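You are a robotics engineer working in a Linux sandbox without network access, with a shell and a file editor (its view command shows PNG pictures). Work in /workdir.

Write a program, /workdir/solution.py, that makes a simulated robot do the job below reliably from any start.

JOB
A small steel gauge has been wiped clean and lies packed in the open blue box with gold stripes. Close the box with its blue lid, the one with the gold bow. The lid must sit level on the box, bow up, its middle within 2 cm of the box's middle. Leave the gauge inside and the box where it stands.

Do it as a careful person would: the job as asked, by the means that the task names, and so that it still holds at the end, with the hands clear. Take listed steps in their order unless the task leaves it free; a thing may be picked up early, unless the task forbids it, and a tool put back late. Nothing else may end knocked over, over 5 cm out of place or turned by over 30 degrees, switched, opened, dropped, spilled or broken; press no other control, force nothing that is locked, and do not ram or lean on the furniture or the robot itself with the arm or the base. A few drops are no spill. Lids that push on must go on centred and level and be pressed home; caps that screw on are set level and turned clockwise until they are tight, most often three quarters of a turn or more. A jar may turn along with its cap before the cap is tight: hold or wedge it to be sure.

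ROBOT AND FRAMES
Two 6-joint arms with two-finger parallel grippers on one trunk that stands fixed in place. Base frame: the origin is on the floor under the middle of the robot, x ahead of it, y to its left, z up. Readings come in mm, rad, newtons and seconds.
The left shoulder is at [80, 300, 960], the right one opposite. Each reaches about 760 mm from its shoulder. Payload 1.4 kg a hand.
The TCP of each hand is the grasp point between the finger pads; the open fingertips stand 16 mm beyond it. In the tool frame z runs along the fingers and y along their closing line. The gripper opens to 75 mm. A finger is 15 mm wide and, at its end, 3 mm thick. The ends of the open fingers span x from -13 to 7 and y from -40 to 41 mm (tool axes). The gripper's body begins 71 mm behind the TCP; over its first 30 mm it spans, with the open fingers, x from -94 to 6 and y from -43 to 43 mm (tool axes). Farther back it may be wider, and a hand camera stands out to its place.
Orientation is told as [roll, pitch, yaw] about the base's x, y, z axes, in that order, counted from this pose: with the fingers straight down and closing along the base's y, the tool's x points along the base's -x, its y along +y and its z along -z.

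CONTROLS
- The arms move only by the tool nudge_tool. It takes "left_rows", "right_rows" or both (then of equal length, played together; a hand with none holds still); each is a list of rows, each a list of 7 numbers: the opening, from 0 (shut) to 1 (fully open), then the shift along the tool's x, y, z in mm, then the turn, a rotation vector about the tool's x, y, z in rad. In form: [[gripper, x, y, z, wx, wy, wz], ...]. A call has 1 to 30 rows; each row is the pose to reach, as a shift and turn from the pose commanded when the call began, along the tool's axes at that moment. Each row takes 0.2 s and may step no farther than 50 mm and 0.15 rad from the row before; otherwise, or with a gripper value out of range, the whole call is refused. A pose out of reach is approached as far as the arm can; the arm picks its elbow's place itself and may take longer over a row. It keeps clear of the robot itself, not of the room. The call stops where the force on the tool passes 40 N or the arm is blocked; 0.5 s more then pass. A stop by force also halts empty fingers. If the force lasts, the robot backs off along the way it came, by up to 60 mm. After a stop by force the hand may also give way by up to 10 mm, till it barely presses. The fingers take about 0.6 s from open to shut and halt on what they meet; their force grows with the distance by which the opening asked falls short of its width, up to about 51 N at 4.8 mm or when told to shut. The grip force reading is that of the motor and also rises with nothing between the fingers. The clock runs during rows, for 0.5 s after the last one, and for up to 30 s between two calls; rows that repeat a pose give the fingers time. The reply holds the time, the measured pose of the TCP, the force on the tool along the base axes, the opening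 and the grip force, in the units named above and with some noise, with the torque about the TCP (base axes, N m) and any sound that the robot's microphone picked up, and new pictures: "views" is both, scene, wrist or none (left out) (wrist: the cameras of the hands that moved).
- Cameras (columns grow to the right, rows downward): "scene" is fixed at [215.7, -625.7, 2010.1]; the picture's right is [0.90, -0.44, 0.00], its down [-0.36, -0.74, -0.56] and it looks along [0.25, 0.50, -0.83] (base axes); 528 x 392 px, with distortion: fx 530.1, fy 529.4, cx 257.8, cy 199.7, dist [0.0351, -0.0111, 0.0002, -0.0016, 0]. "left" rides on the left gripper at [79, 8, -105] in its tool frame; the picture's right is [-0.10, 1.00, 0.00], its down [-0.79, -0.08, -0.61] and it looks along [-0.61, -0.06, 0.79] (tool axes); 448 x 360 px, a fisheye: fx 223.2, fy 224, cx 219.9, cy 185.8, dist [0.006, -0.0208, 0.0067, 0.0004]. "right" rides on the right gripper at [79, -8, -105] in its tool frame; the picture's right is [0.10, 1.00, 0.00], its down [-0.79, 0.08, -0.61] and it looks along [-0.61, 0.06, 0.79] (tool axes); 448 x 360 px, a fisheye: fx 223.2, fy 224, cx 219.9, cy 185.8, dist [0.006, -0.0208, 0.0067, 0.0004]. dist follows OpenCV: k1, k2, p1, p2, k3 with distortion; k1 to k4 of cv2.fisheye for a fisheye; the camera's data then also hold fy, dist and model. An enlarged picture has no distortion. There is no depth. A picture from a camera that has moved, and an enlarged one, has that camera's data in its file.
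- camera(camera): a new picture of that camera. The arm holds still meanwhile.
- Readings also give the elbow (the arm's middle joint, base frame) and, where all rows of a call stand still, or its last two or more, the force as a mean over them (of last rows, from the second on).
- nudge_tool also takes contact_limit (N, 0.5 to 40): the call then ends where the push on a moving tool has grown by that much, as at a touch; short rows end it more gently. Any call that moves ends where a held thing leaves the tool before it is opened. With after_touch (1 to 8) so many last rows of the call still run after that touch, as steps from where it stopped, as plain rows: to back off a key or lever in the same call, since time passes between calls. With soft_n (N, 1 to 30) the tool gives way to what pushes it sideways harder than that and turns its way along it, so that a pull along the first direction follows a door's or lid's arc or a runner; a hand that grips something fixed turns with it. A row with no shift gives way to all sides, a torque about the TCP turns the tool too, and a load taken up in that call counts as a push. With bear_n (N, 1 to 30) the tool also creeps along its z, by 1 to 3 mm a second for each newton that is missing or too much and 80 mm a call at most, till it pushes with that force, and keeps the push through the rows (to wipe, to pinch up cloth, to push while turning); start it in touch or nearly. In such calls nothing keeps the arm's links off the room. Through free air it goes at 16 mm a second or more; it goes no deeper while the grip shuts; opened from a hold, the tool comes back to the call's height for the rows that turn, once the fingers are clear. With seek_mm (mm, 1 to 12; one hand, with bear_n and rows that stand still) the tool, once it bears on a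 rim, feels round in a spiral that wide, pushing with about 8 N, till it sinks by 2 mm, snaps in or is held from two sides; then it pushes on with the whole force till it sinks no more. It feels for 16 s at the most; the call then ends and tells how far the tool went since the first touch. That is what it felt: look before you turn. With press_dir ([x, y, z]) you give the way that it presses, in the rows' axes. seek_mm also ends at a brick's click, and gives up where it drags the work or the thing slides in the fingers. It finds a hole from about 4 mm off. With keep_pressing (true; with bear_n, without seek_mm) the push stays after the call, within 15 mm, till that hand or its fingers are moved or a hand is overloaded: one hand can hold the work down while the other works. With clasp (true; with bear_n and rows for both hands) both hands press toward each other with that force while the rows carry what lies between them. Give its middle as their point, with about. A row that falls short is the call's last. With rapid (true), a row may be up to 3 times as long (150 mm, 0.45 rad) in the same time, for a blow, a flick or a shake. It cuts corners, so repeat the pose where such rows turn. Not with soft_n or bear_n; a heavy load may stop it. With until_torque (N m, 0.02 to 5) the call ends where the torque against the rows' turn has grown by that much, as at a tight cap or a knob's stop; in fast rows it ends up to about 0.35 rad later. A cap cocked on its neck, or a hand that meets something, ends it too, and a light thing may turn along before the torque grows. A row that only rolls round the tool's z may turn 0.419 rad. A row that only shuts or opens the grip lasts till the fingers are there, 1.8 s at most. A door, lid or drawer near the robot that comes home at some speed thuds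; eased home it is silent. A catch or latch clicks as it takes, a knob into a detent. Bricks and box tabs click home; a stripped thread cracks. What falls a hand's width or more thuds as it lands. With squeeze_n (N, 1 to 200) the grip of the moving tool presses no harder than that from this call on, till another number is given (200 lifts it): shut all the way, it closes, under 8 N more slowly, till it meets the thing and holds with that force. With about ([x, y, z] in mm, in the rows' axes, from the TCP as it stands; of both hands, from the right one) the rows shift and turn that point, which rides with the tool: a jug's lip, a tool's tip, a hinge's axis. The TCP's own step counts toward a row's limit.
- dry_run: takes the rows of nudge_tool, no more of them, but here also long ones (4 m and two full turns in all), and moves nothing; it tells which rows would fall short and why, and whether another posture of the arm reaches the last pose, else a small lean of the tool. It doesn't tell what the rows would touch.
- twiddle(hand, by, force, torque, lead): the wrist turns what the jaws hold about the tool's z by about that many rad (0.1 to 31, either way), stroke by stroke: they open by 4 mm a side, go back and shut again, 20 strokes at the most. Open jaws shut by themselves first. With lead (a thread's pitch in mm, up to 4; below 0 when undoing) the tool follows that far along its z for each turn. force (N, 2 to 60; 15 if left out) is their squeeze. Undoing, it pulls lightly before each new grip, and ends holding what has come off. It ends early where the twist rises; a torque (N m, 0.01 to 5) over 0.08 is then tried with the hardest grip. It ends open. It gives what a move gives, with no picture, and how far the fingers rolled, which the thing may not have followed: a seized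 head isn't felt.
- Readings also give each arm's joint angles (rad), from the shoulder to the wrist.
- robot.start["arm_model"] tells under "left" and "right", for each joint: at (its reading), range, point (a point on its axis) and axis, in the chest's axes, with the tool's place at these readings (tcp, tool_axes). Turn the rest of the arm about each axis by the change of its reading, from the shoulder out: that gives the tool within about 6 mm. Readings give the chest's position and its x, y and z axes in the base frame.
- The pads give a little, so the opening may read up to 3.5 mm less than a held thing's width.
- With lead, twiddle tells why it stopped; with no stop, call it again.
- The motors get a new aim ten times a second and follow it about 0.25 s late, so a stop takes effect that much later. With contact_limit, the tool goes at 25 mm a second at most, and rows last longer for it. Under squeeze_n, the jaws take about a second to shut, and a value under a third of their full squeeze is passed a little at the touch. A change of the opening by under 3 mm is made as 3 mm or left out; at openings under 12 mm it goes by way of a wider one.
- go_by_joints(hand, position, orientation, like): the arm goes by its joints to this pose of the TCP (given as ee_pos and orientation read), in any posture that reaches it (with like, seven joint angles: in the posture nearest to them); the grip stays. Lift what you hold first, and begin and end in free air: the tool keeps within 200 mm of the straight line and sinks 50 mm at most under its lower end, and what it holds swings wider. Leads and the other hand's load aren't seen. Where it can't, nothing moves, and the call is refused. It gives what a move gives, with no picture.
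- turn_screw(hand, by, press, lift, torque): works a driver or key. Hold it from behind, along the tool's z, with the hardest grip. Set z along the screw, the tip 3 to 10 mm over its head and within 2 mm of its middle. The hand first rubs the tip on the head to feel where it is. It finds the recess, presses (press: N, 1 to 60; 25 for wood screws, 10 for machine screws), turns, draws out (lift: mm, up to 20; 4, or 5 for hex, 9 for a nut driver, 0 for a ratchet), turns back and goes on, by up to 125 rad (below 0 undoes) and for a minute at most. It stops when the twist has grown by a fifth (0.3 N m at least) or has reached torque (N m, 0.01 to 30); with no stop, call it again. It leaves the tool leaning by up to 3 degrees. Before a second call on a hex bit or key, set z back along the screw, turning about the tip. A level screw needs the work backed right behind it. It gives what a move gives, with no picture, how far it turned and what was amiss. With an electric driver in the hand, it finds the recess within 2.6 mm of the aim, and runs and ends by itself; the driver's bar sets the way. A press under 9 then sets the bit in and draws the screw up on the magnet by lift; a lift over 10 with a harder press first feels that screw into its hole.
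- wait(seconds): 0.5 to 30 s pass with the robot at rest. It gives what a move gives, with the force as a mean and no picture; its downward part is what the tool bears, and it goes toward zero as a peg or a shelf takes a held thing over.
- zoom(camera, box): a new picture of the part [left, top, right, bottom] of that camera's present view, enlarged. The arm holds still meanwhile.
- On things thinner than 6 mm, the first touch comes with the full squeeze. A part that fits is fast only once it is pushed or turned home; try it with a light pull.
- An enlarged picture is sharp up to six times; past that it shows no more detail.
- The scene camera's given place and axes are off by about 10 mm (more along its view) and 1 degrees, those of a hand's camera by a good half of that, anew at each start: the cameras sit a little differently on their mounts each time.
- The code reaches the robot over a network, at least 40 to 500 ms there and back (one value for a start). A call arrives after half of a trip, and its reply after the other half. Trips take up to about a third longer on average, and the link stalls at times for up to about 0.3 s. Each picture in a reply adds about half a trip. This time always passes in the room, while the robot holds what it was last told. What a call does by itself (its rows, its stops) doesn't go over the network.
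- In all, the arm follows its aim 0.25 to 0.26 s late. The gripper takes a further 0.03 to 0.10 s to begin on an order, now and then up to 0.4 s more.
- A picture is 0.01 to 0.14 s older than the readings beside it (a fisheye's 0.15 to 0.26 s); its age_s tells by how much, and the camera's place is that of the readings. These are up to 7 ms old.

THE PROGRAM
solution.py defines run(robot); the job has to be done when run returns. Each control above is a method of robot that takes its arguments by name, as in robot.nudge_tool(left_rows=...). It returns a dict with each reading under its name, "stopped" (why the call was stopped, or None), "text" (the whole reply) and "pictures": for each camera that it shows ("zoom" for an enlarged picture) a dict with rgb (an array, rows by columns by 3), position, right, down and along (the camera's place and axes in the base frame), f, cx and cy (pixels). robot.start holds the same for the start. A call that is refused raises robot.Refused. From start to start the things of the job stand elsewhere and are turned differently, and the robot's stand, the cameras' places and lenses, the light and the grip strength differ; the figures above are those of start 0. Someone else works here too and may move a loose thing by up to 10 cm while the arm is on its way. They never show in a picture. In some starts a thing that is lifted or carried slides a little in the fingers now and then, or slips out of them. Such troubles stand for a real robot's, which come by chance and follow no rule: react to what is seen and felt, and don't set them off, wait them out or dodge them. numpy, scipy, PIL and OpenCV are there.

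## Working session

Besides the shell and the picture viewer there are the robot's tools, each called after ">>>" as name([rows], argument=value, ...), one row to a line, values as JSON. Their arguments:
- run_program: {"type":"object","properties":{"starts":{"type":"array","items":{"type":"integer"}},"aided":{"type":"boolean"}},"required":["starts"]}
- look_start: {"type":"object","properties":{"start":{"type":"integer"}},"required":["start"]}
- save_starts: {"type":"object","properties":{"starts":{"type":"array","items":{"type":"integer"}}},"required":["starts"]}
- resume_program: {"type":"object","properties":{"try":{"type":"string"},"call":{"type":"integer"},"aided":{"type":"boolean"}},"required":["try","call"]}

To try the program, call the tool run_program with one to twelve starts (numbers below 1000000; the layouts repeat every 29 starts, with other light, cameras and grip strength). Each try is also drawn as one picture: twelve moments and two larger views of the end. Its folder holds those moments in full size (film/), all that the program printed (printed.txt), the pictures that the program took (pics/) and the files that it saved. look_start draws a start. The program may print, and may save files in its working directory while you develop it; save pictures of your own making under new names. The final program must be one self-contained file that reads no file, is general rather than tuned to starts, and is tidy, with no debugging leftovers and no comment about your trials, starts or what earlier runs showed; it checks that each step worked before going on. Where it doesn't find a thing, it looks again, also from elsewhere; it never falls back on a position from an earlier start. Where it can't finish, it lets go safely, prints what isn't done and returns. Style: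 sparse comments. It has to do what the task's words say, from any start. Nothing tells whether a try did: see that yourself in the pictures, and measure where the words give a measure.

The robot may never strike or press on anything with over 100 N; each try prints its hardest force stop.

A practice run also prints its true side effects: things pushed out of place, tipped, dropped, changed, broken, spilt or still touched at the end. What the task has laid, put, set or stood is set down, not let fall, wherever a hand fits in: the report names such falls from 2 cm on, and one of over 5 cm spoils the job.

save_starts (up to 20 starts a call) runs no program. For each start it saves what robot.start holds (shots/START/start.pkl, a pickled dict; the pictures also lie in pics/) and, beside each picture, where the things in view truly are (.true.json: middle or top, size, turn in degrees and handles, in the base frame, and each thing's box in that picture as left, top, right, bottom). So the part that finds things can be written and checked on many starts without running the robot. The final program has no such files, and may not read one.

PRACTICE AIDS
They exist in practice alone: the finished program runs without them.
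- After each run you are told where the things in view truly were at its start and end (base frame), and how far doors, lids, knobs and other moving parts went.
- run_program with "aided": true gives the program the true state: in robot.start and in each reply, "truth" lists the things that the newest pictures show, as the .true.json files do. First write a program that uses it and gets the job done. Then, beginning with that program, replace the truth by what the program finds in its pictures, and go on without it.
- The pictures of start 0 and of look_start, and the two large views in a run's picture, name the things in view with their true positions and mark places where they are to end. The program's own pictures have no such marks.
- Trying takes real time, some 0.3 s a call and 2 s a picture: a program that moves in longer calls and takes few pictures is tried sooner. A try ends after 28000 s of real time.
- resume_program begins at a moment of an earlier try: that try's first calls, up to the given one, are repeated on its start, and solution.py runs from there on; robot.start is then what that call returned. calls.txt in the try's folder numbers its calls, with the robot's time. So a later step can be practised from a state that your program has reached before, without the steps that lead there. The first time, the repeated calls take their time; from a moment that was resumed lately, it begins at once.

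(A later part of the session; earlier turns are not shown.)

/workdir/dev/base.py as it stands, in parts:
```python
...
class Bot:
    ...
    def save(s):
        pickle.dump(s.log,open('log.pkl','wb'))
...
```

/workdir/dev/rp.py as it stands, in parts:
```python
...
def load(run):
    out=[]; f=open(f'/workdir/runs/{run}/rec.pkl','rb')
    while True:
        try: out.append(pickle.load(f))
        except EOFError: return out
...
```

```bash
cd /workdir; cat src/a_vision.py
```

```text
"""Close the gift box: take its lid by the knot of the bow and slide it down over the box's walls.

Lengths are in mm. A pose is a 4 x 4 matrix. The lid's origin is the middle of its lower rim, with x along
the loops of the bow; the box's origin is the middle of its upper rim, with x through the striped walls.
"""
from collections import deque, namedtuple
from itertools import product

import cv2
import numpy as np
from scipy.ndimage import gaussian_filter1d, map_coordinates
from scipy.optimize import least_squares
from scipy.spatial.transform import Rotation

rad = np.radians
TABLE = 900.0
UP = np.array([0.0, 0.0, 1.0])


# ---------------------------------------------------------------- geometry

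def frame(p=(0, 0, 0), R=np.eye(3)):
    T = np.eye(4)
    T[:3, :3], T[:3, 3] = R, p
    return T


def turn(vector):
    return Rotation.from_rotvec(vector).as_matrix()


def upright(x, y, z, yaw):
    return frame((x, y, z), turn([0, 0, yaw]))


def inv(T):
    return frame(-T[:3, :3].T @ T[:3, 3], T[:3, :3].T)


def apply(T, points):
    return np.asarray(points) @ T[:3, :3].T + T[:3, 3]


def moved(T, step):
    """T shifted by step[:3] and turned about its own origin by step[3:]."""
    return frame(T[:3, 3] + step[:3], turn(step[3:]) @ T[:3, :3])


def between(A, B):
    """The step that moves A onto B; both may be stacks of poses."""
    spin = Rotation.from_matrix(B[..., :3, :3] @ np.swapaxes(A[..., :3, :3], -1, -2)).as_rotvec()
    return np.concatenate([B[..., :3, 3] - A[..., :3, 3], spin], -1)


def line(A, B, pace=25.0):
    """Poses on the straight way from A to B, at most pace mm and 0.1 rad apart."""
    step = between(A, B)
    n = int(np.ceil(max(np.linalg.norm(step[:3]) / pace, np.linalg.norm(step[3:]) / 0.1, 1)))
    return [moved(A, step * k / n) for k in range(1, n + 1)]


def raised(T, height):
    return frame((0, 0, height)) @ T


def yaw_of(T):
    return np.arctan2(T[1, 0] - T[0, 1], T[0, 0] + T[1, 1])


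def lean_of(T):
    return np.arccos(np.clip(T[2, 2], -1, 1))


def wrap(angle, period=2 * np.pi):
    return (angle + period / 2) % period - period / 2


def unit(v):
    return v / (np.linalg.norm(v, axis=-1, keepdims=True) + 1e-12)


def grid(*axes):
    return np.stack(np.meshgrid(*axes, indexing="ij"), -1).reshape(-1, len(axes)).astype(float)


# ---------------------------------------------------------------- the two shapes

class Shape:
    """A blue square prism with a gold band; radii are those of its lower, upright and upper edges."""

    def __init__(self, half, low, high, radii, band, is_box):
        self.half, self.low, self.high, self.radii, self.band, self.is_box = half, low, high, radii, band, is_box
        self.lo, self.hi = np.array([-half, -half, low]), np.array([half, half, high])
        self.middle, self.rest = (self.lo + self.hi) / 2, TABLE - low

    def cast(self, eye, rays, grow=0.0):
        """For rays in the shape's frame: which hit it, after how many ray lengths, and which come in by the top."""
        rays = np.where(np.abs(rays) < 1e-9, 1e-9, rays)
        a, b = (self.lo - grow - eye) / rays, (self.hi + grow - eye) / rays
        first, last = np.minimum(a, b), np.maximum(a, b)
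        near = np.maximum(np.maximum(first[..., 0], first[..., 1]), first[..., 2])
        far = np.minimum(np.minimum(last[..., 0], last[..., 1]), last[..., 2])
        return (near < far) & (far > 0), near, near == b[..., 2]

    def distance(self, T, points):
        """From the shape at pose T; below 0 inside it."""
        beyond = np.abs(apply(inv(T), points) - self.middle) - (self.hi - self.middle)
        return np.linalg.norm(beyond.clip(0), axis=-1) + np.minimum(beyond.max(-1), 0)

    def stripes(self):
        """Middle lines of the gold band as (start, end, face normal, direction across the band)."""
        h, X, Y = self.half + 0.4, np.array([1.0, 0, 0]), np.array([0, 1.0, 0])
        for s in (1, -1):
            if self.is_box:
                yield s * h * X + (self.low + 12) * UP, s * h * X + (self.high - 5) * UP, s * X, Y
            else:
                yield s * h * Y + (self.low + 4) * UP, s * h * Y + (self.high - 5) * UP, s * Y, X
                yield s * 30 * Y + (self.high + 0.4) * UP, s * (h - 6) * Y + (self.high + 0.4) * UP, UP, X

    def outline(self, eye, spacing):
        """Points on the visible borders of the blue, this angle apart; with each, its border's direction, outer side,
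        number and blur (mm)."""
        rows = [np.zeros((0, 11))]
        # A face that is seen almost edge-on mirrors the room: it counts as unseen, and its borders as blurred.
        inside = np.clip(eye, self.lo + 0.01, self.hi - 0.01)
        eye = np.where(np.abs(eye - inside) < 0.025 * np.linalg.norm(eye), inside, eye)

        def add(start, end, outward, blur=0.1):
            sights = unit(np.linspace(start, end, 20) - eye)
            arc = np.r_[0, np.linalg.norm(np.diff(sights, axis=0), axis=1).cumsum()]
            at = np.interp(np.linspace(0, arc[-1], int(arc[-1] / spacing) + 2), arc, np.linspace(0, 1, 20))
            border = np.r_[unit(end - start), outward, len(rows), blur]
            rows.append(np.c_[start + at[:, None] * (end - start), np.tile(border, (len(at), 1))])

        E, size = np.eye(3), (self.hi - self.lo) / 2
        for k, i, j in ((0, 1, 2), (1, 0, 2), (2, 0, 1)):
            for si, sj in ((1, 1), (1, -1), (-1, 1), (-1, -1)):
                r = self.radii[1 + sj if j == 2 else 1]
                centre = self.middle + si * (size[i] - r) * E[i] + sj * (size[j] - r) * E[j]
                sight = np.array([si * (eye - centre)[i], sj * (eye - centre)[j]])
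                swing = np.arccos(min(1, r / np.linalg.norm(sight)))
                bearing, reach = np.arctan2(sight[1], sight[0]), (size[k] - max(self.radii) - 1) * E[k]
                rim = self.is_box and j == 2 and sj == 1
                if rim and sight.min() > r:
                    add(centre - reach + r * UP, centre + reach + r * UP, -si * E[i])
                for angle in wrap(np.array([bearing + swing, bearing - swing])):
                    if 0 <= angle <= np.pi / 2 and not (rim and sight[0] < 0):
                        outward = si * np.cos(angle) * E[i] + sj * np.sin(angle) * E[j]
                        blur = 0.1 + 0.3 * r * (abs(np.sin(2 * angle)) < 0.25)
                        add(centre + r * outward - reach, centre + r * outward + reach, outward, blur)
        for start, end, normal, across in self.stripes():
            if unit(eye - end) @ normal > (0.06 if normal[2] else 0.3):
                for s in (1, -1):
                    add(start + s * self.band * across, end + s * self.band * across, -s * across)
        return np.vstack(rows)


LID = Shape(69.5, 0.0, 30.2, (0.3, 5.2, 3.1), 9.2, False)
BOX = Shape(65.5, -97.0, 0.0, (1.2, 1.8, 1.4), 9.15, True)
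Fit = namedtuple("Fit", "pose cov support")


# ---------------------------------------------------------------- pictures

def blueness(rgb):
    """About 0.6 on the blue card, 0 on grey, purple and teal, below 0 on wood and gold."""
    r, g, b = rgb[..., 0], rgb[..., 1], rgb[..., 2]
    off_hue = 2 * (np.maximum(r - g, 0) + np.maximum(g - 0.8 * b, 0))
    return (b - r - np.clip(off_hue, 0, np.maximum(b - r, 0))) / (b + r + 25)


class View:
    """A picture with its camera. "others" are (shape, pose) pairs that may hide the shape that is looked for."""

    def __init__(self, picture, pose=None):
        self.rgb = picture["rgb"].astype(np.float32)
        self.size = np.array(self.rgb.shape[1::-1])
        axes = Rotation.from_matrix(np.c_[picture["right"], picture["down"], picture["along"]]).as_matrix()
        self.pose = frame(picture["position"], axes) if pose is None else pose
        self.focal = np.array([picture["f"], picture.get("fy", picture["f"])])
        self.centre = np.array([picture["cx"], picture["cy"]])
        self.fisheye = picture.get("model") == "fisheye"
        self.dist = picture.get("dist", np.zeros(5))
        tint = blueness(cv2.GaussianBlur(self.rgb, (0, 0), 0.8))
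        self.blue, self.warm = np.clip((tint - 0.1) / 0.15, 0, 1), np.clip((-tint - 0.08) / 0.08, 0, 1)

    @property
    def eye(self):
        return self.pose[:3, 3]

    def project(self, points):
        """Pixels of base-frame points, and whether they lie in the picture."""
        x, y, z = np.moveaxis((points - self.eye) @ self.pose[:3, :3], -1, 0)
        k = self.dist
        if self.fisheye:
            r = np.hypot(x, y) + 1e-9
            angle = np.arctan2(r, z)
            s = np.minimum(angle, 1.3) ** 2
            gain = angle * (1 + s * (k[0] + s * (k[1] + s * (k[2] + s * k[3])))) / r
            u, v, ahead = x * gain, y * gain, angle < 1.03
        else:
            ahead = z > 0.5 * np.hypot(x, y)
            x, y = x / np.where(ahead, z, 1e6), y / np.where(ahead, z, 1e6)
            s = x * x + y * y
            gain = 1 + s * (k[0] + s * (k[1] + s * k[4]))
            u = x * gain + 2 * k[2] * x * y + k[3] * (s + 2 * x * x)
            v = y * gain + 2 * k[3] * x * y + k[2] * (s + 2 * y * y)
        pixels = np.stack([u, v], -1) * self.focal + self.centre
        return pixels, ahead & (pixels > 2).all(-1) & (pixels < self.size - 3).all(-1)

    def pick(self, image, points):
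        pixels, inside = self.project(points)
        col, row = np.moveaxis(np.clip(np.rint(pixels), 0, self.size - 1).astype(int), -1, 0)
        return image[row, col] * inside

    def hidden(self, points, others, depth=1.0):
        out = np.zeros(len(points), bool)
        for shape, T in others:
            hit, near, _ = shape.cast(apply(inv(T), self.eye), (points - self.eye) @ T[:3, :3], 1.0)
            out |= hit & (near < depth)
        return out

    def scorer(self, shape, centre, radius, others, shared=0.0):
        """A function of poses within this sphere: how much of the picture the shape explains, and covers."""
        distance = np.linalg.norm(centre - self.eye)
        ahead = unit(centre - self.eye)
        side = unit(np.cross(ahead, self.pose[:3, 1]))
        fan = grid(*[np.linspace(-1, 1, 52)] * 2)
        fan = fan[np.linalg.norm(fan, axis=1) < 1] * np.arcsin(min(radius / distance, 0.92))
        rays = turn(fan @ [side, np.cross(ahead, side)]) @ ahead
        ends = self.eye + distance * rays
        keep = self.project(ends)[1] & ~self.hidden(ends, others)
        behind = self.hidden(ends[keep], others, 9.0)
        blue, warm = self.pick(self.blue, ends[keep]), self.pick(self.warm, ends[keep])
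        grey, rays = 1 - blue - warm, rays[keep].astype(np.float32)
        wall = blue * np.where(behind, shared, 1) - 0.8 * warm - 0.4 * grey
        top = 0.6 * grey - warm - blue if shape.is_box else wall

        def score(R, t):
            hit, _, by_top = shape.cast(np.einsum("nji,nj->ni", R, self.eye - t)[:, None], rays @ R)
            return (hit * np.where(by_top, top, wall)).sum(1), hit.sum(1)
        return score

    def borders(self, pixels, normals, span):
        """Along each normal, the offset to the nearest clear step out of the blue, and whether there is one."""
        s = np.arange(-span - 3, span + 3.01, 0.5)
        side = normals[:, ::-1] * [1, -1]
        at = (pixels[:, None, None] + s[:, None, None] * normals[:, None, None]
              + np.array([-1.0, 0, 1])[:, None] * side[:, None, None])
        colours = np.stack([map_coordinates(self.rgb[..., c], [at[..., 1], at[..., 0]], order=1, mode="nearest")
                            for c in range(3)], -1).mean(2)
        slope = 2 * np.linalg.norm(gaussian_filter1d(colours, 1.4, axis=1, order=1), axis=-1)
        blue = blueness(gaussian_filter1d(colours, 1.0, axis=1))
        inner, outer = np.maximum(blue[:, :-12], blue[:, 2:-10]), np.minimum(blue[:, 12:], blue[:, 10:-2])
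        here = slope[:, 6:-6]
        peak = (here >= slope[:, 5:-7]) & (here > slope[:, 7:-5]) & (here > 5) & (inner > 0.05)
        merit = peak * np.sqrt(here) * np.clip(inner - outer + 0.1, 0.05, 0.6) * np.exp(-(s[6:-6] / span) ** 2)
        n, best = np.arange(len(pixels)), merit.argmax(1) + 6
        a, b, c = slope[n, best - 1], slope[n, best], slope[n, best + 1]
        return s[best] + 0.25 * np.clip((a - c) / np.minimum(a - 2 * b + c, -1e-6), -1, 1), merit.max(1) > 0

    def fit(self, shape, guess, doubt, others=(), slack=8.0):
        """Fits the outline from a guess that is off by up to the slack (mm), held near it by the doubt (mm, rad).
        Each border may also be displaced as a whole, by about its blur."""
        T, scale = guess, self.focal[0] / np.linalg.norm(guess[:3, 3] - self.eye)
        spans = np.maximum(np.clip(slack * scale, 3, 30) * np.array([1, .8, .6, .4, .25, .15, 0, 0]), 2).round()
        for span in spans:
            outline = shape.outline(apply(inv(T), self.eye), np.clip(3 * scale, 2, 5) / self.focal[0])
            X = apply(T, outline[:, :3])
            pixels, inside = self.project(X)
            keep = inside & ~self.hidden(X, others)
            if keep.sum() < 20:
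                return Fit(guess, np.diag(np.square(doubt)), 0.0)
            X, pixels = X[keep], pixels[keep]
            points, along, outward, border, blur = np.split(outline[keep], [3, 6, 9, 10], axis=1)
            tangent, away = (self.project(X + 0.1 * d @ T[:3, :3].T)[0] - pixels for d in (along, outward))
            normals = unit(tangent)[:, ::-1] * [1, -1]
            normals *= np.sign((normals * away).sum(1))[:, None]
            offset, found = self.borders(pixels, normals, span)
            goal = pixels + offset[:, None] * normals
            ranges = np.linalg.norm(X - self.eye, axis=1, keepdims=True)
            play = (border == np.unique(border)) * (0.15 + blur * self.focal[0] / ranges)
            prior = np.diag(np.r_[1 / np.square(doubt), np.ones(play.shape[1])])
            shifts = np.zeros(play.shape[1])
            for _ in range(3):
                X = apply(T, points)
                now = self.project(X)[0]
                slide = np.stack([((self.project(X + 0.1 * e)[0] - now) * normals).sum(1) / 0.1 for e in np.eye(3)], 1)
                J = np.c_[slide, np.cross(X - T[:3, 3], slide), play]
                miss = ((goal - now) * normals).sum(1) - play @ shifts
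                weight = found / (1 + (miss / (0.5 * span)) ** 2) ** 2 / (0.5 * span) ** 2
                information = J.T @ (J * weight[:, None]) + prior
                step = np.linalg.solve(information, J.T @ (weight * miss) + prior @ np.r_[between(T, guess), -shifts])
                T, shifts = moved(T, step[:6]), shifts + step[6:]
        good = found & (np.abs(miss) < 1.2)
        self.dbg = (now, goal, good, found, miss, points)
        score = self.scorer(shape, apply(T, shape.middle), 110, others, 1.0)
        explained, covered = score(T[None, :3, :3], T[None, :3, 3])
        support = min(good.sum() / (len(good) + 5), 0.35 + explained[0] / (covered[0] + 5))
        return Fit(T, np.linalg.inv(information)[:6, :6], support)

    def settle(self, shape, T, doubt, others=()):
        """Moves the pose until the shape covers the blue area near it."""
        random, score = np.random.default_rng(0), self.scorer(shape, apply(T, shape.middle), 140, others)
        mean, cov = np.zeros(6), np.diag(np.minimum(doubt, [12, 12, 12, .06, .06, .2]) ** 2)
        for _ in range(8):
            steps = random.multivariate_normal(mean, cov, 120)
            explained = score(turn(steps[:, 3:]) @ T[:3, :3], T[:3, 3] + steps[:, :3])[0]
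            best = steps[np.argsort(-explained + 2 * np.square(steps / doubt).sum(1))[:16]]
            mean, cov = best.mean(0), 0.3 * cov + 0.7 * (best - mean).T @ (best - mean) / len(best)
        return moved(T, mean)

    def track(self, shape, guess, doubt, others=()):
        """Fits that are sought ever farther from the guess."""
        yield self.fit(shape, guess, doubt, others, 4.0)
        yield self.fit(shape, self.fit(shape, guess, doubt, others, 12.0).pose, doubt, others, 5.0)
        rough = self.fit(shape, self.settle(shape, guess, doubt, others), doubt, others)
        yield self.fit(shape, rough.pose, doubt, others, 5.0)

    def gold_share(self, shape, T):
        """How much of the band's visible middle line is gold."""
        eye = apply(inv(T), self.eye)
        lines = [np.linspace(a, b, 8) for a, b, normal, _ in shape.stripes() if unit(eye - b) @ normal > 0.1]
        return self.pick(self.warm, apply(T, np.vstack(lines))).mean() if lines else 0.3

    def find(self, shape, centre, reach, doubt, others=()):
        """The best fit of the shape standing within the reach (x, y) of the centre, at any turn."""
        spots = grid(*(c + np.arange(-r, r + 1, 16) for c, r in zip(centre[:2], reach)), centre[2:3])
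        blue = self.pick(self.blue, spots[:, None] + grid([-50, 0, 50], [-50, 0, 50], shape.middle[2:])).sum(1)
        for other, T in others:
            blue *= other.distance(T, spots + shape.middle) > 45
        spots, starts = spots[blue >= 1], []
        yaws = turn(np.arange(5)[:, None] * np.pi / 10 * UP)
        tiles = np.floor(spots[:, :2] / 80)
        for tile in np.unique(tiles, axis=0):
            t = np.repeat(spots[(tiles == tile).all(1)], len(yaws), 0)
            R, middle = np.tile(yaws, (len(t) // len(yaws), 1, 1)), t.mean(0) + shape.middle
            explained = self.scorer(shape, middle, 150, others)(R, t)[0]
            starts.append((explained.max(), frame(t[explained.argmax()], R[explained.argmax()])))
        best, tried = Fit(frame(centre), np.eye(6), 0.0), []
        for explained, T in sorted(starts, key=lambda start: -start[0]):
            if explained < 10 or len(tried) == 4 or best.support > 0.75:
                break
            if all(np.linalg.norm(T[:3, 3] - p) > 40 for p in tried):
                tried.append(T[:3, 3])
                T = self.fit(shape, self.settle(shape, T, doubt, others), doubt, others).pose
                T = max((T, T @ upright(0, 0, 0, np.pi / 2)), key=lambda P: self.gold_share(shape, P))
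                best = max(best, self.fit(shape, T, doubt, others, 5.0), key=lambda fit: fit.support)
        return best
```

```bash
cd /workdir; ls runs; ls runs/023* | head -30; grep -rl "approached as far" runs 2>/dev/null | head; ls runs/026; cat runs/026/printed.txt | head -40
```

```text
003_start14
003_start3
004_start21
005_start21
006_start21
007_start34
008_start34
009_start21
010_start0
011_start3
011_start6
012_start13
012_start24
012_start9
013_start13
013_start20
013_start24
013_start7
014_start13
014_start24
015_start13
015_start24
015_start26
015_start7
016_start18
016_start24
016_start9
017_start41
017_start43
017_start45
017_start46
017_start48
017_start50
017_start51
017_start52
017_start54
017_start56
018_start1001
018_start20002
018_start300004
018_start4242
018_start53
018_start777
019_start111
019_start53
019_start82
020_start11
020_start15
020_start3
020_start6
021_start22
021_start25
021_start3
021_start9
022_start14
022_start18
023_start2901
023_start2902
023_start2904
023_start2905
023_start2910
023_start2913
023_start2919
023_start2920
023_start2924
023_start2926
024_start2901
024_start2913
025_start2901
026_start2901
runs/023_start2901:
calls.txt
film
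film.png
pics
printed.txt
solution.py

runs/023_start2902:
calls.txt
film
film.png
pics
printed.txt
solution.py

runs/023_start2904:
calls.txt
film
film.png
pics
printed.txt
solution.py

runs/023_start2905:
calls.txt
film
film.png
pics
printed.txt
runs/026_start2901/printed.txt
runs/007_start34/log.pklls: cannot access 'runs/026': No such file or directory
cat: runs/026/printed.txt: No such file or directory
```

```bash
cd /workdir; cut -c1-700 runs/026_start2901/printed.txt | head -60; cat solution.py | head -60; cat runs/023_start2901/printed.txt runs/023_start2913/printed.txt
```

```text
[81.3, None, [460.4, -13.7, 1012.3], [377.5, -178.0, 1129.4]] ['left hand out of reach, approached as far as the arm can: row 2 (row 2: the arm would meet the other arm; short by 9.0 mm and 0.0 rad)', "left joints allow a turn about the tool's z of: [0.0, -1.222]"]
left hand would fall short: row 1, 2, 3, 4, 5, 6, 7, 8 (row 1: the arm would meet the other arm; short by 8.0 mm and 0.0 rad; no clear posture reaches the last pose from here; it does with the tool turned by [-0.262, -0.07, -0.454] rad about the base axes)
[82.8, None, [460.4, -13.7, 1012.3], [377.5, -178.0, 1129.4]] ['left hand out of reach, approached as far as the arm can: row 1 (row 1: the arm would meet the other arm; short by 8.0 mm and 0.0 rad)', "left joints allow a turn about the tool's z of: [0.0, -1.222]"]
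[85.0, None, [460.5, -13.7, 1012.3], [391.2, -294.5, 1125.7]] ["right joints allow a turn about the tool's z of: [2.269, -2.094]"]
[86.3, None, [460.5, -13.7, 1012.4], [391.1, -294.7, 1125.7]] ["left joints allow a turn about the tool's z of: [2.967, -1.222]"]
[88.8, None, [478.5, -75.7, 1014.0], [391.2, -294.7, 1125.8]] ["left joints allow a turn about the tool's z of: [0.524, -1.047]"]
def run(robot):
    def show(r):
        t = [l for l in r["text"].split("\n") if not l.startswith(("left_", "right_", "chest", "clock"))]
        print([r[k] for k in ("clock", "stopped", "left_ee_pos", "right_ee_pos")], t)
    show(robot.start)
    rows = [[1, 0, -8 * k, 0, 0, 0, 0] for k in range(1, 9)]
    print(robot.dry_run(left_rows=rows)["text"][:700])
    show(robot.nudge_tool(left_rows=rows))
    show(robot.nudge_tool(right_rows=[[1, 0, -20 * k, 0, 0, 0, 0] for k in range(1, 7)]))
    show(robot.nudge_tool(left_rows=[[1, 0, 0, 0, 0, 0, 0]] * 2))
    show(robot.nudge_tool(left_rows=rows))
Setback: the lid is no longer where it was
Setback: the lid is not in the hand
The box is closed.
Setback: the lid is no longer where it was
The box is closed.
```

```bash
cd /workdir; python3 - <<'P'
import pickle,re
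d=pickle.load(open('runs/007_start34/log.pkl','rb'))
s=repr(d)
for m in re.finditer('approached as far',s):
    print(s[max(0,m.start()-120):m.end()+250]); print('--')
P
cut -c1-200 runs/023_start2901/calls.txt | head -60
```

```text
int angles: [0.625, 1.016, 0.0, 0.363, 0.963, 2.061, 0.38]\nleft_elbow: [258.1, 156.8, 1099.0]\nleft hand out of reach, approached as far as the arm can: row 4 (row 4: the arm is stretched; short by 20.0 mm and 0.0 rad)\nright_ee_pos: [560.2, -259.9, 1000.6]\nright_orientation: [0.009, -1.044, 1.04]\nright_force: [-3.0, 1.8, -0.2]\nright_wrist_torque: [0.0, -0.03, -0.04]\nright_grip_w
--
967, -1.047], 'left_mean force': [-0.36, 0.05, 3.07], 'right_mean force': [-3.4, 1.56, -0.82], 'left hand out of reach, approached as far as the arm can': 'row 4 (row 4: the arm is stretched; short by 20.0 mm and 0.0 rad)'}, {'stopped': None, 'text': "clock: 41.5\nleft_ee_pos: [588.4, -1.4, 993.2]\nleft_orientation: [0.115, -0.859, -0.101]\nleft_force: [-30.4, 21.9, -11.8]\nleft_wrist
--
nt angles: [0.625, 1.038, 0.0, 0.386, 0.977, 2.066, 0.382]\nleft_elbow: [260.9, 155.2, 1094.1]\nleft hand out of reach, approached as far as the arm can: row 1 (row 1: the arm is stretched; short by 15.0 mm and 0.017 rad)\nright_ee_pos: [560.3, -260.0, 1000.6]\nright_orientation: [0.009, -1.044, 1.04]\nright_force: [-3.2, 1.6, -0.5]\nright_wrist_torque: [0.01, 0.0, -0.04]\nright_grip_
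--
967, -1.047], 'left_mean force': [-0.36, 0.05, 3.07], 'right_mean force': [-3.4, 1.56, -0.82], 'left hand out of reach, approached as far as the arm can': 'row 1 (row 1: the arm is stretched; short by 15.0 mm and 0.017 rad)'}, {'stopped': None, 'text': 'taken', 'clock': 41.5, 'left_ee_pos': [588.4, -1.4, 993.2], 'left_orientation': [0.115, -0.859, -0.101], 'left_force': [-30.4, 21.9, 
--
967, -1.047], 'left_mean force': [-0.36, 0.05, 3.07], 'right_mean force': [-3.4, 1.56, -0.82], 'left hand out of reach, approached as far as the arm can': 'row 1 (row 1: the arm is stretched; short by 15.0 mm and 0.017 rad)'}, {'stopped': None, 'text': 'taken', 'clock': 41.5, 'left_ee_pos': [588.4, -1.4, 993.2], 'left_orientation': [0.115, -0.859, -0.101], 'left_force': [-30.4, 21.9, 
--
967, -1.047], 'left_mean force': [-0.36, 0.05, 3.07], 'right_mean force': [-3.4, 1.56, -0.82], 'left hand out of reach, approached as far as the arm can': 'row 1 (row 1: the arm is stretched; short by 15.0 mm and 0.017 rad)'}, {'stopped': None, 'text': "clock: 44.8\nleft_ee_pos: [587.1, -0.6, 977.2]\nleft_orientation: [0.132, -0.833, -0.112]\nleft_force: [5.1, -3.7, 1.7]\nleft_wrist_t
--
967, -1.222], 'left_mean force': [-0.36, 0.05, 3.07], 'right_mean force': [-3.4, 1.56, -0.82], 'left hand out of reach, approached as far as the arm can': 'row 1 (row 1: the arm is stretched; short by 15.0 mm and 0.017 rad)'}, {'stopped': None, 'text': "clock: 45.8\nleft_ee_pos: [587.2, -0.6, 977.4]\nleft_orientation: [0.132, -0.833, -0.112]\nleft_force: [7.4, -5.8, 2.9]\nleft_wrist_t
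--
967, -1.222], 'left_mean force': [-0.36, 0.05, 3.07], 'right_mean force': [-3.4, 1.56, -0.82], 'left hand out of reach, approached as far as the arm can': 'row 1 (row 1: the arm is stretched; short by 15.0 mm and 0.017 rad)'}, {'stopped': None, 'text': 'taken', 'clock': 45.8, 'left_ee_pos': [587.2, -0.6, 977.4], 'left_orientation': [0.132, -0.833, -0.112], 'left_force': [7.4, -5.8, 2.
--
967, -1.222], 'left_mean force': [-0.36, 0.05, 3.07], 'right_mean force': [-3.4, 1.56, -0.82], 'left hand out of reach, approached as far as the arm can': 'row 1 (row 1: the arm is stretched; short by 15.0 mm and 0.017 rad)'}, {'stopped': None, 'text': '1.88 times; it has an f, cx and cy of its own', 'clock': 45.8, 'left_ee_pos': [587.2, -0.6, 977.4], 'left_orientation': [0.132, -0.83
--
967, -1.222], 'left_mean force': [-0.36, 0.05, 3.07], 'right_mean force': [-3.4, 1.56, -0.82], 'left hand out of reach, approached as far as the arm can': 'row 1 (row 1: the arm is stretched; short by 15.0 mm and 0.017 rad)', '1.88 times; it has an f, cx and cy of its own': ''}, {'stopped': None, 'text': "clock: 49.8\nleft_ee_pos: [623.1, 149.5, 1061.6]\nleft_orientation: [0.028, -0.9
--
967, -1.222], 'left_mean force': [-0.36, 0.05, 3.07], 'right_mean force': [-3.4, 1.56, -0.82], 'left hand out of reach, approached as far as the arm can': 'row 1 (row 1: the arm is stretched; short by 15.0 mm and 0.017 rad)', '1.88 times; it has an f, cx and cy of its own': ''}, {'stopped': None, 'text': "clock: 50.9\nleft_ee_pos: [621.4, 151.0, 1065.9]\nleft_orientation: [0.005, -0.9
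--
967, -1.222], 'left_mean force': [-0.36, 0.05, 3.07], 'right_mean force': [-3.4, 1.56, -0.82], 'left hand out of reach, approached as far as the arm can': 'row 1 (row 1: the arm is stretched; short by 15.0 mm and 0.017 rad)', '1.88 times; it has an f, cx and cy of its own': ''}, {'stopped': None, 'text': 'taken', 'clock': 50.9, 'left_ee_pos': [621.4, 151.0, 1065.9], 'left_orientation'
--
967, -1.222], 'left_mean force': [-0.36, 0.05, 3.07], 'right_mean force': [-3.4, 1.56, -0.82], 'left hand out of reach, approached as far as the arm can': 'row 1 (row 1: the arm is stretched; short by 15.0 mm and 0.017 rad)', '1.88 times; it has an f, cx and cy of its own': ''}, {'stopped': None, 'text': 'taken', 'clock': 50.9, 'left_ee_pos': [621.4, 151.0, 1065.9], 'left_orientation'
--
967, -1.222], 'left_mean force': [-0.36, 0.05, 3.07], 'right_mean force': [-3.4, 1.56, -0.82], 'left hand out of reach, approached as far as the arm can': 'row 1 (row 1: the arm is stretched; short by 15.0 mm and 0.017 rad)', '1.88 times; it has an f, cx and cy of its own': ''}]
--
1 3.2 s nudge_tool
2 6.5 s nudge_tool
3 7.0 s camera
4 7.7 s camera
5 8.4 s camera
6 14.8 s nudge_tool
7 15.3 s camera
8 18.3 s nudge_tool
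9 19.8 s nudge_tool
10 20.2 s camera
11 22.7 s nudge_tool
12 24.1 s nudge_tool
13 25.5 s nudge_tool
14 26.9 s nudge_tool
15 27.2 s camera
16 31.7 s nudge_tool
17 32.1 s camera
18 34.5 s nudge_tool
19 36.2 s nudge_tool
20 36.7 s camera
21 40.4 s nudge_tool
22 40.8 s camera
23 43.4 s nudge_tool
24 44.9 s nudge_tool
25 46.7 s nudge_tool
26 49.5 s nudge_tool
27 52.2 s nudge_tool
28 52.7 s camera
29 53.3 s camera
30 54.0 s camera
31 61.6 s nudge_tool
32 62.0 s camera
33 65.4 s nudge_tool
34 67.2 s nudge_tool
35 67.7 s camera
36 68.3 s camera
37 69.0 s camera
38 77.7 s nudge_tool
39 78.1 s camera
40 80.0 s nudge_tool
41 81.3 s nudge_tool
42 82.4 s nudge_tool
43 83.5 s nudge_tool
44 84.0 s camera
45 85.5 s nudge_tool
46 86.7 s nudge_tool
47 87.8 s nudge_tool
48 88.9 s nudge_tool
49 90.2 s nudge_tool
50 90.6 s camera
51 92.0 s nudge_tool
52 93.2 s nudge_tool
53 94.3 s nudge_tool
54 95.6 s nudge_tool
55 99.7 s nudge_tool
56 101.0 s nudge_tool
57 102.8 s nudge_tool
58 106.1 s nudge_tool
59 107.3 s nudge_tool
60 108.4 s nudge_tool
```

```bash
cd /workdir; ls runs/024_start2913 runs/024_start2901 runs/025_start2901; sh dev/s.sh 024_start2913 170 | head -50; cat runs/024_start2913/printed.txt | cut -c1-300 | head
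```

```text
runs/024_start2901:
calls.txt
dbg.txt
film
film.png
pics
printed.txt
rec.pkl
solution.py

runs/024_start2913:
calls.txt
dbg.txt
film
film.png
pics
printed.txt
rec.pkl
solution.py

runs/025_start2901:
calls.txt
film
film.png
printed.txt
solution.py
survey
    search scene lid 0.78 [619. -52.2 917.2] yaw 35.0 up [-1.1 -0.2]
    sl.77 ll.63 rl.87
    search scene box 0.39 [681.6 139.3 999.8] yaw 88.8 up [-0.9 1.1]
    search left box 0.81 [681.9 139.4 998.2] yaw -1.4 up [-0.7 1.5]
 t=6 box [684. 140.7 997.3] rel [-48.4 -209.5 -96.9] yaw 36.2 up [0. -0.1] || box 676,150 y90 rel -47,-209,-97 y-144 t0
    lb.79 sb-#2 rb.61
take right cost 0.42 lean 54 skew -0 x -5
  grasp [-3.2 -0.5 45.8] [6.5 -54.2 0.2] 16.7 rl.90 rl.88 rl.86 rl.88
  grasp [-3.1 -0.5 45.7] [6.6 -54.2 0.2] 16.7 rl.88
  grasp [-3. -0.6 45.7] [6.7 -54.2 0.1] 16.7 rl.89
survey
 t=42 box [678.2 141.2 997.4] rel [-88.4 -170.9 -96.6] yaw -3.3 up [-0.3 0.2] || box 676,150 y90 rel -88,-169,-97 y177 t0
    sl.82 ll.78 rl.83 sb-#13 lb.81 rb.66
take left cost 0.71 lean 61 skew -0 x -16
  grasp [-15.6 -1.8 43.7] [6.9 -62.3 -0.7] 17.4 ll.89 ll.88 ll.95 ll.93
  grasp [-15.3 -1.8 43.2] [6.6 -61.7 -0. ] 17.2 ll.94
  grasp [-15.4 -1.7 43.1] [6.6 -61.5 -0.1] 17.2 ll.94 rl.71 sl-#23
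 t=65 box [675.5 143.7 997.6] rel [-86.6 -169.6 -74.8] yaw -3.7 up [0.8 -0.1] || box 676,150 y90 rel -87,-170,-75 y176 t0
    lb.89 rb-#25 sb.57
carry 0.35 ['[584.4 -7.4 1027.6] yaw -4.9 up [0. -0.]', '[675.5 143.7 1027.6] yaw -1.2 up [-0.1 0.1]']
  grasp [-14.5 -2.3 42.6] [6.4 -61.2 0.3] 17.2 ll.94 rl-#28 sl.55
 t=72 box [674.6 144.7 997.6] rel [-89.9 -153.4 32.7] yaw -4.3 up [-0.3 -0.1] || box 676,150 y90 rel -90,-154,32 y176 t0
    lb.75 rb.86 sb.63
carry 0.39 ['[674.6 144.7 1027.6] yaw -0.9 up [-0. 0.1]']
  grasp [-14.4 -2. 42.7] [6.5 -61. 0.3] 17.2 ll.90 rl.65 sl-#35
 t=81 box [673.1 145.2 997.6] rel [-0.3 -1.1 25.9] yaw 0.2 up [0.4 -0.1] || box 676,150 y90 rel 0,-1,26 y-180 t0
  align [-0.2 1. -11.9 -0.1 -0.4 -0.2]
  grasp [-14.7 -2.2 43. ] [6.2 -60.8 0.9] 17.2 lb.63 rb.76 sb.56 ll.90 rl.79 sl-#41
 t=88 box [673.2 145.5 997.6] rel [3. 1.2 12.4] yaw 0.2 up [0.2 0.2] || box 676,150 y90 rel 3,1,13 y-180 t0
  align [-3.6 -1.2 1.6 0.2 -0.2 -0.2]
  grasp [-14.8 -2.1 43. ] [6.2 -60.9 0.9] 17.2 lb.70 rb.76 sb-#44 ll.89 rl.78 sl-#47
 t=94 box [673. 145.3 997.5] rel [0.2 1.5 10.8] yaw -0.2 up [0.5 0.1] || box 676,150 y90 rel 0,2,12 y180 t0
  align [-0.7 -1.5 3.2 0.1 -0.5 0.2]
  grasp [-14.6 -2.1 42.8] [6.3 -60.7 1. ] 17.2 lb.80 rb.76 sb-#50 ll.88 rl.80 sl-#53
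 t=100 box [673. 145.4 997.5] rel [0.1 0.9 14. ] yaw -0.2 up [-0.2 0.1] || box 676,150 y90 rel 0,1,15 y180 t0
  align [-0.7 -0.9 0. 0.1 0.2 0.2]
    lb.73 rb.76 sb-#56
  down [7.5, -2.2, 0.9] lag [0.3 -0.9 10.3]
  grasp [-14.6 -2.1 42.6] [6.3 -60.9 1. ] 17.2 ll.82 rl.80 sl-#59
 t=105 box [672.9 145.7 997.5] rel [-0.4 0.7 -12.1] yaw -0.3 up [0.8 -0.1] || box 676,150 y90 rel 0,1,-12 y180 t1
    lb.94 rb.61 sb-#62 sb-#63 lb.90 rb.61
    perch 0.90 [0.5 0.1 -26.1] yaw -0.7 up [-0.1 0.1] guess (1, 0)
    sl.52 ll.89 rl.72
inspect
 t=113 box [672.9 145.9 997.5] rel [0.6 0.3 -26.3] yaw -0.4 up [0. -0.1] || box 676,150 y90 rel 0,0,-26 y179 t0
survey
    sl.63 ll.59 rl-#71
    perch 0.64 [3.1 -0.6 -28.2] yaw -0.4 up [-0.2 -0.3] guess (0, 11)
    search scene lid 0.00 [600. 0. 900.] yaw 0.0 up [0. 0.]
The box is closed.
```

View /workdir/runs/023_start2913/film.png

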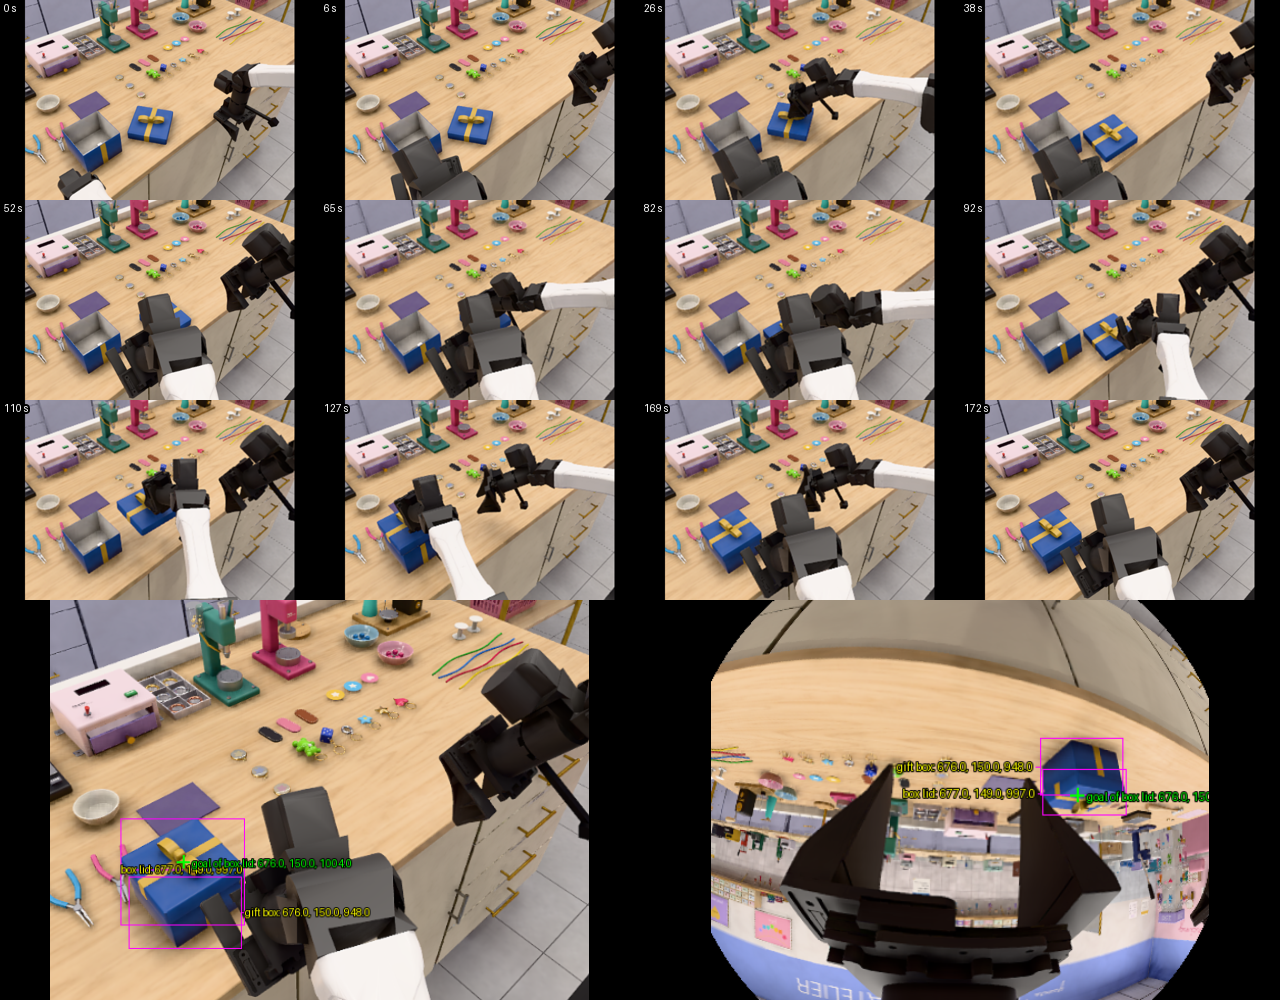

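```bash
cd /workdir; cat runs/023_start2913/calls.txt | head -60 | tr '\n' ';'; ls runs/023_start2913/pics | head -60 | tr '\n' ' '; ls runs/023_start2913/film
```

```text
1 3.0 s nudge_tool;2 6.1 s nudge_tool;3 6.2 s camera;4 6.3 s camera;5 6.4 s camera;6 14.5 s nudge_tool;7 14.6 s camera;8 17.2 s nudge_tool;9 18.4 s nudge_tool;10 18.4 s camera;11 20.4 s nudge_tool;12 20.4 s camera;13 23.6 s nudge_tool;14 23.7 s camera;15 25.2 s nudge_tool;16 26.4 s nudge_tool;17 26.5 s camera;18 28.8 s nudge_tool;19 28.9 s camera;20 30.6 s nudge_tool;21 31.8 s nudge_tool;22 33.2 s nudge_tool;23 35.8 s nudge_tool;24 38.4 s nudge_tool;25 38.5 s camera;26 38.6 s camera;27 38.8 s camera;28 47.2 s nudge_tool;29 47.3 s camera;30 50.3 s nudge_tool;31 51.7 s nudge_tool;32 51.8 s camera;33 51.9 s camera;34 52.1 s camera;35 59.2 s nudge_tool;36 59.3 s camera;37 61.6 s nudge_tool;38 62.8 s nudge_tool;39 62.8 s camera;40 64.6 s nudge_tool;41 65.6 s nudge_tool;42 65.7 s camera;43 68.8 s nudge_tool;44 68.8 s camera;45 70.5 s nudge_tool;46 71.7 s nudge_tool;47 72.0 s camera;48 74.3 s nudge_tool;49 74.3 s camera;50 76.0 s nudge_tool;51 77.2 s nudge_tool;52 79.0 s nudge_tool;53 81.6 s nudge_tool;54 83.8 s nudge_tool;55 83.9 s camera;56 84.0 s camera;57 84.1 s camera;58 92.2 s nudge_tool;59 92.3 s camera;60 94.6 s nudge_tool;000_left.json 000_left.png 000_right.json 000_right.png 000_scene.json 000_scene.png 004_scene.json 004_scene.png 005_left.json 005_left.png 006_right.json 006_right.png 009_right.json 009_right.png 012_right.json 012_right.png 015_right.json 015_right.png 017_right.json 017_right.png 021_right.json 021_right.png 023_right.json 023_right.png 031_scene.json 031_scene.png 032_left.json 032_left.png 033_right.json 033_right.png 036_left.json 036_left.png 039_scene.json 039_scene.png 040_left.json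 040_left.png 041_right.json 041_right.png 044_right.json 044_right.png 047_right.json 047_right.png 051_right.json 051_right.png 053_right.json 053_right.png 057_right.json 057_right.png 059_right.json 059_right.png 067_scene.json 067_scene.png 068_left.json 068_left.png 069_right.json 069_right.png 072_left.json 072_left.png 075_left.json 075_left.png 00_0s.png
01_6s.png
02_26s.png
03_38s.png
04_52s.png
05_65s.png
06_82s.png
07_92s.png
08_110s.png
09_127s.png
10_169s.png
11_172s.png
```

```bash
cd /workdir; python3 - <<'P'
from PIL import Image
fs=['031_scene','036_left','039_scene','040_left']
ims=[Image.open(f'runs/023_start2913/pics/{f}.png').convert('RGB').resize((640,500)) for f in fs]
m=Image.new('RGB',(1280,1000))
for i,im in enumerate(ims): m.paste(im,((i%2)*640,(i//2)*500))
m.save('dev/m.png')
P
python3 -c "
import json
for f in ['032_left','036_left','040_left']: print(json.load(open(f'/workdir/runs/023_start2913/pics/{f}.json'))['position'])"
```

```text
[253.9, 310.7, 1153.6]
[368.2, -26.4, 993.2]
[257.1, 189.8, 1165.2]
```

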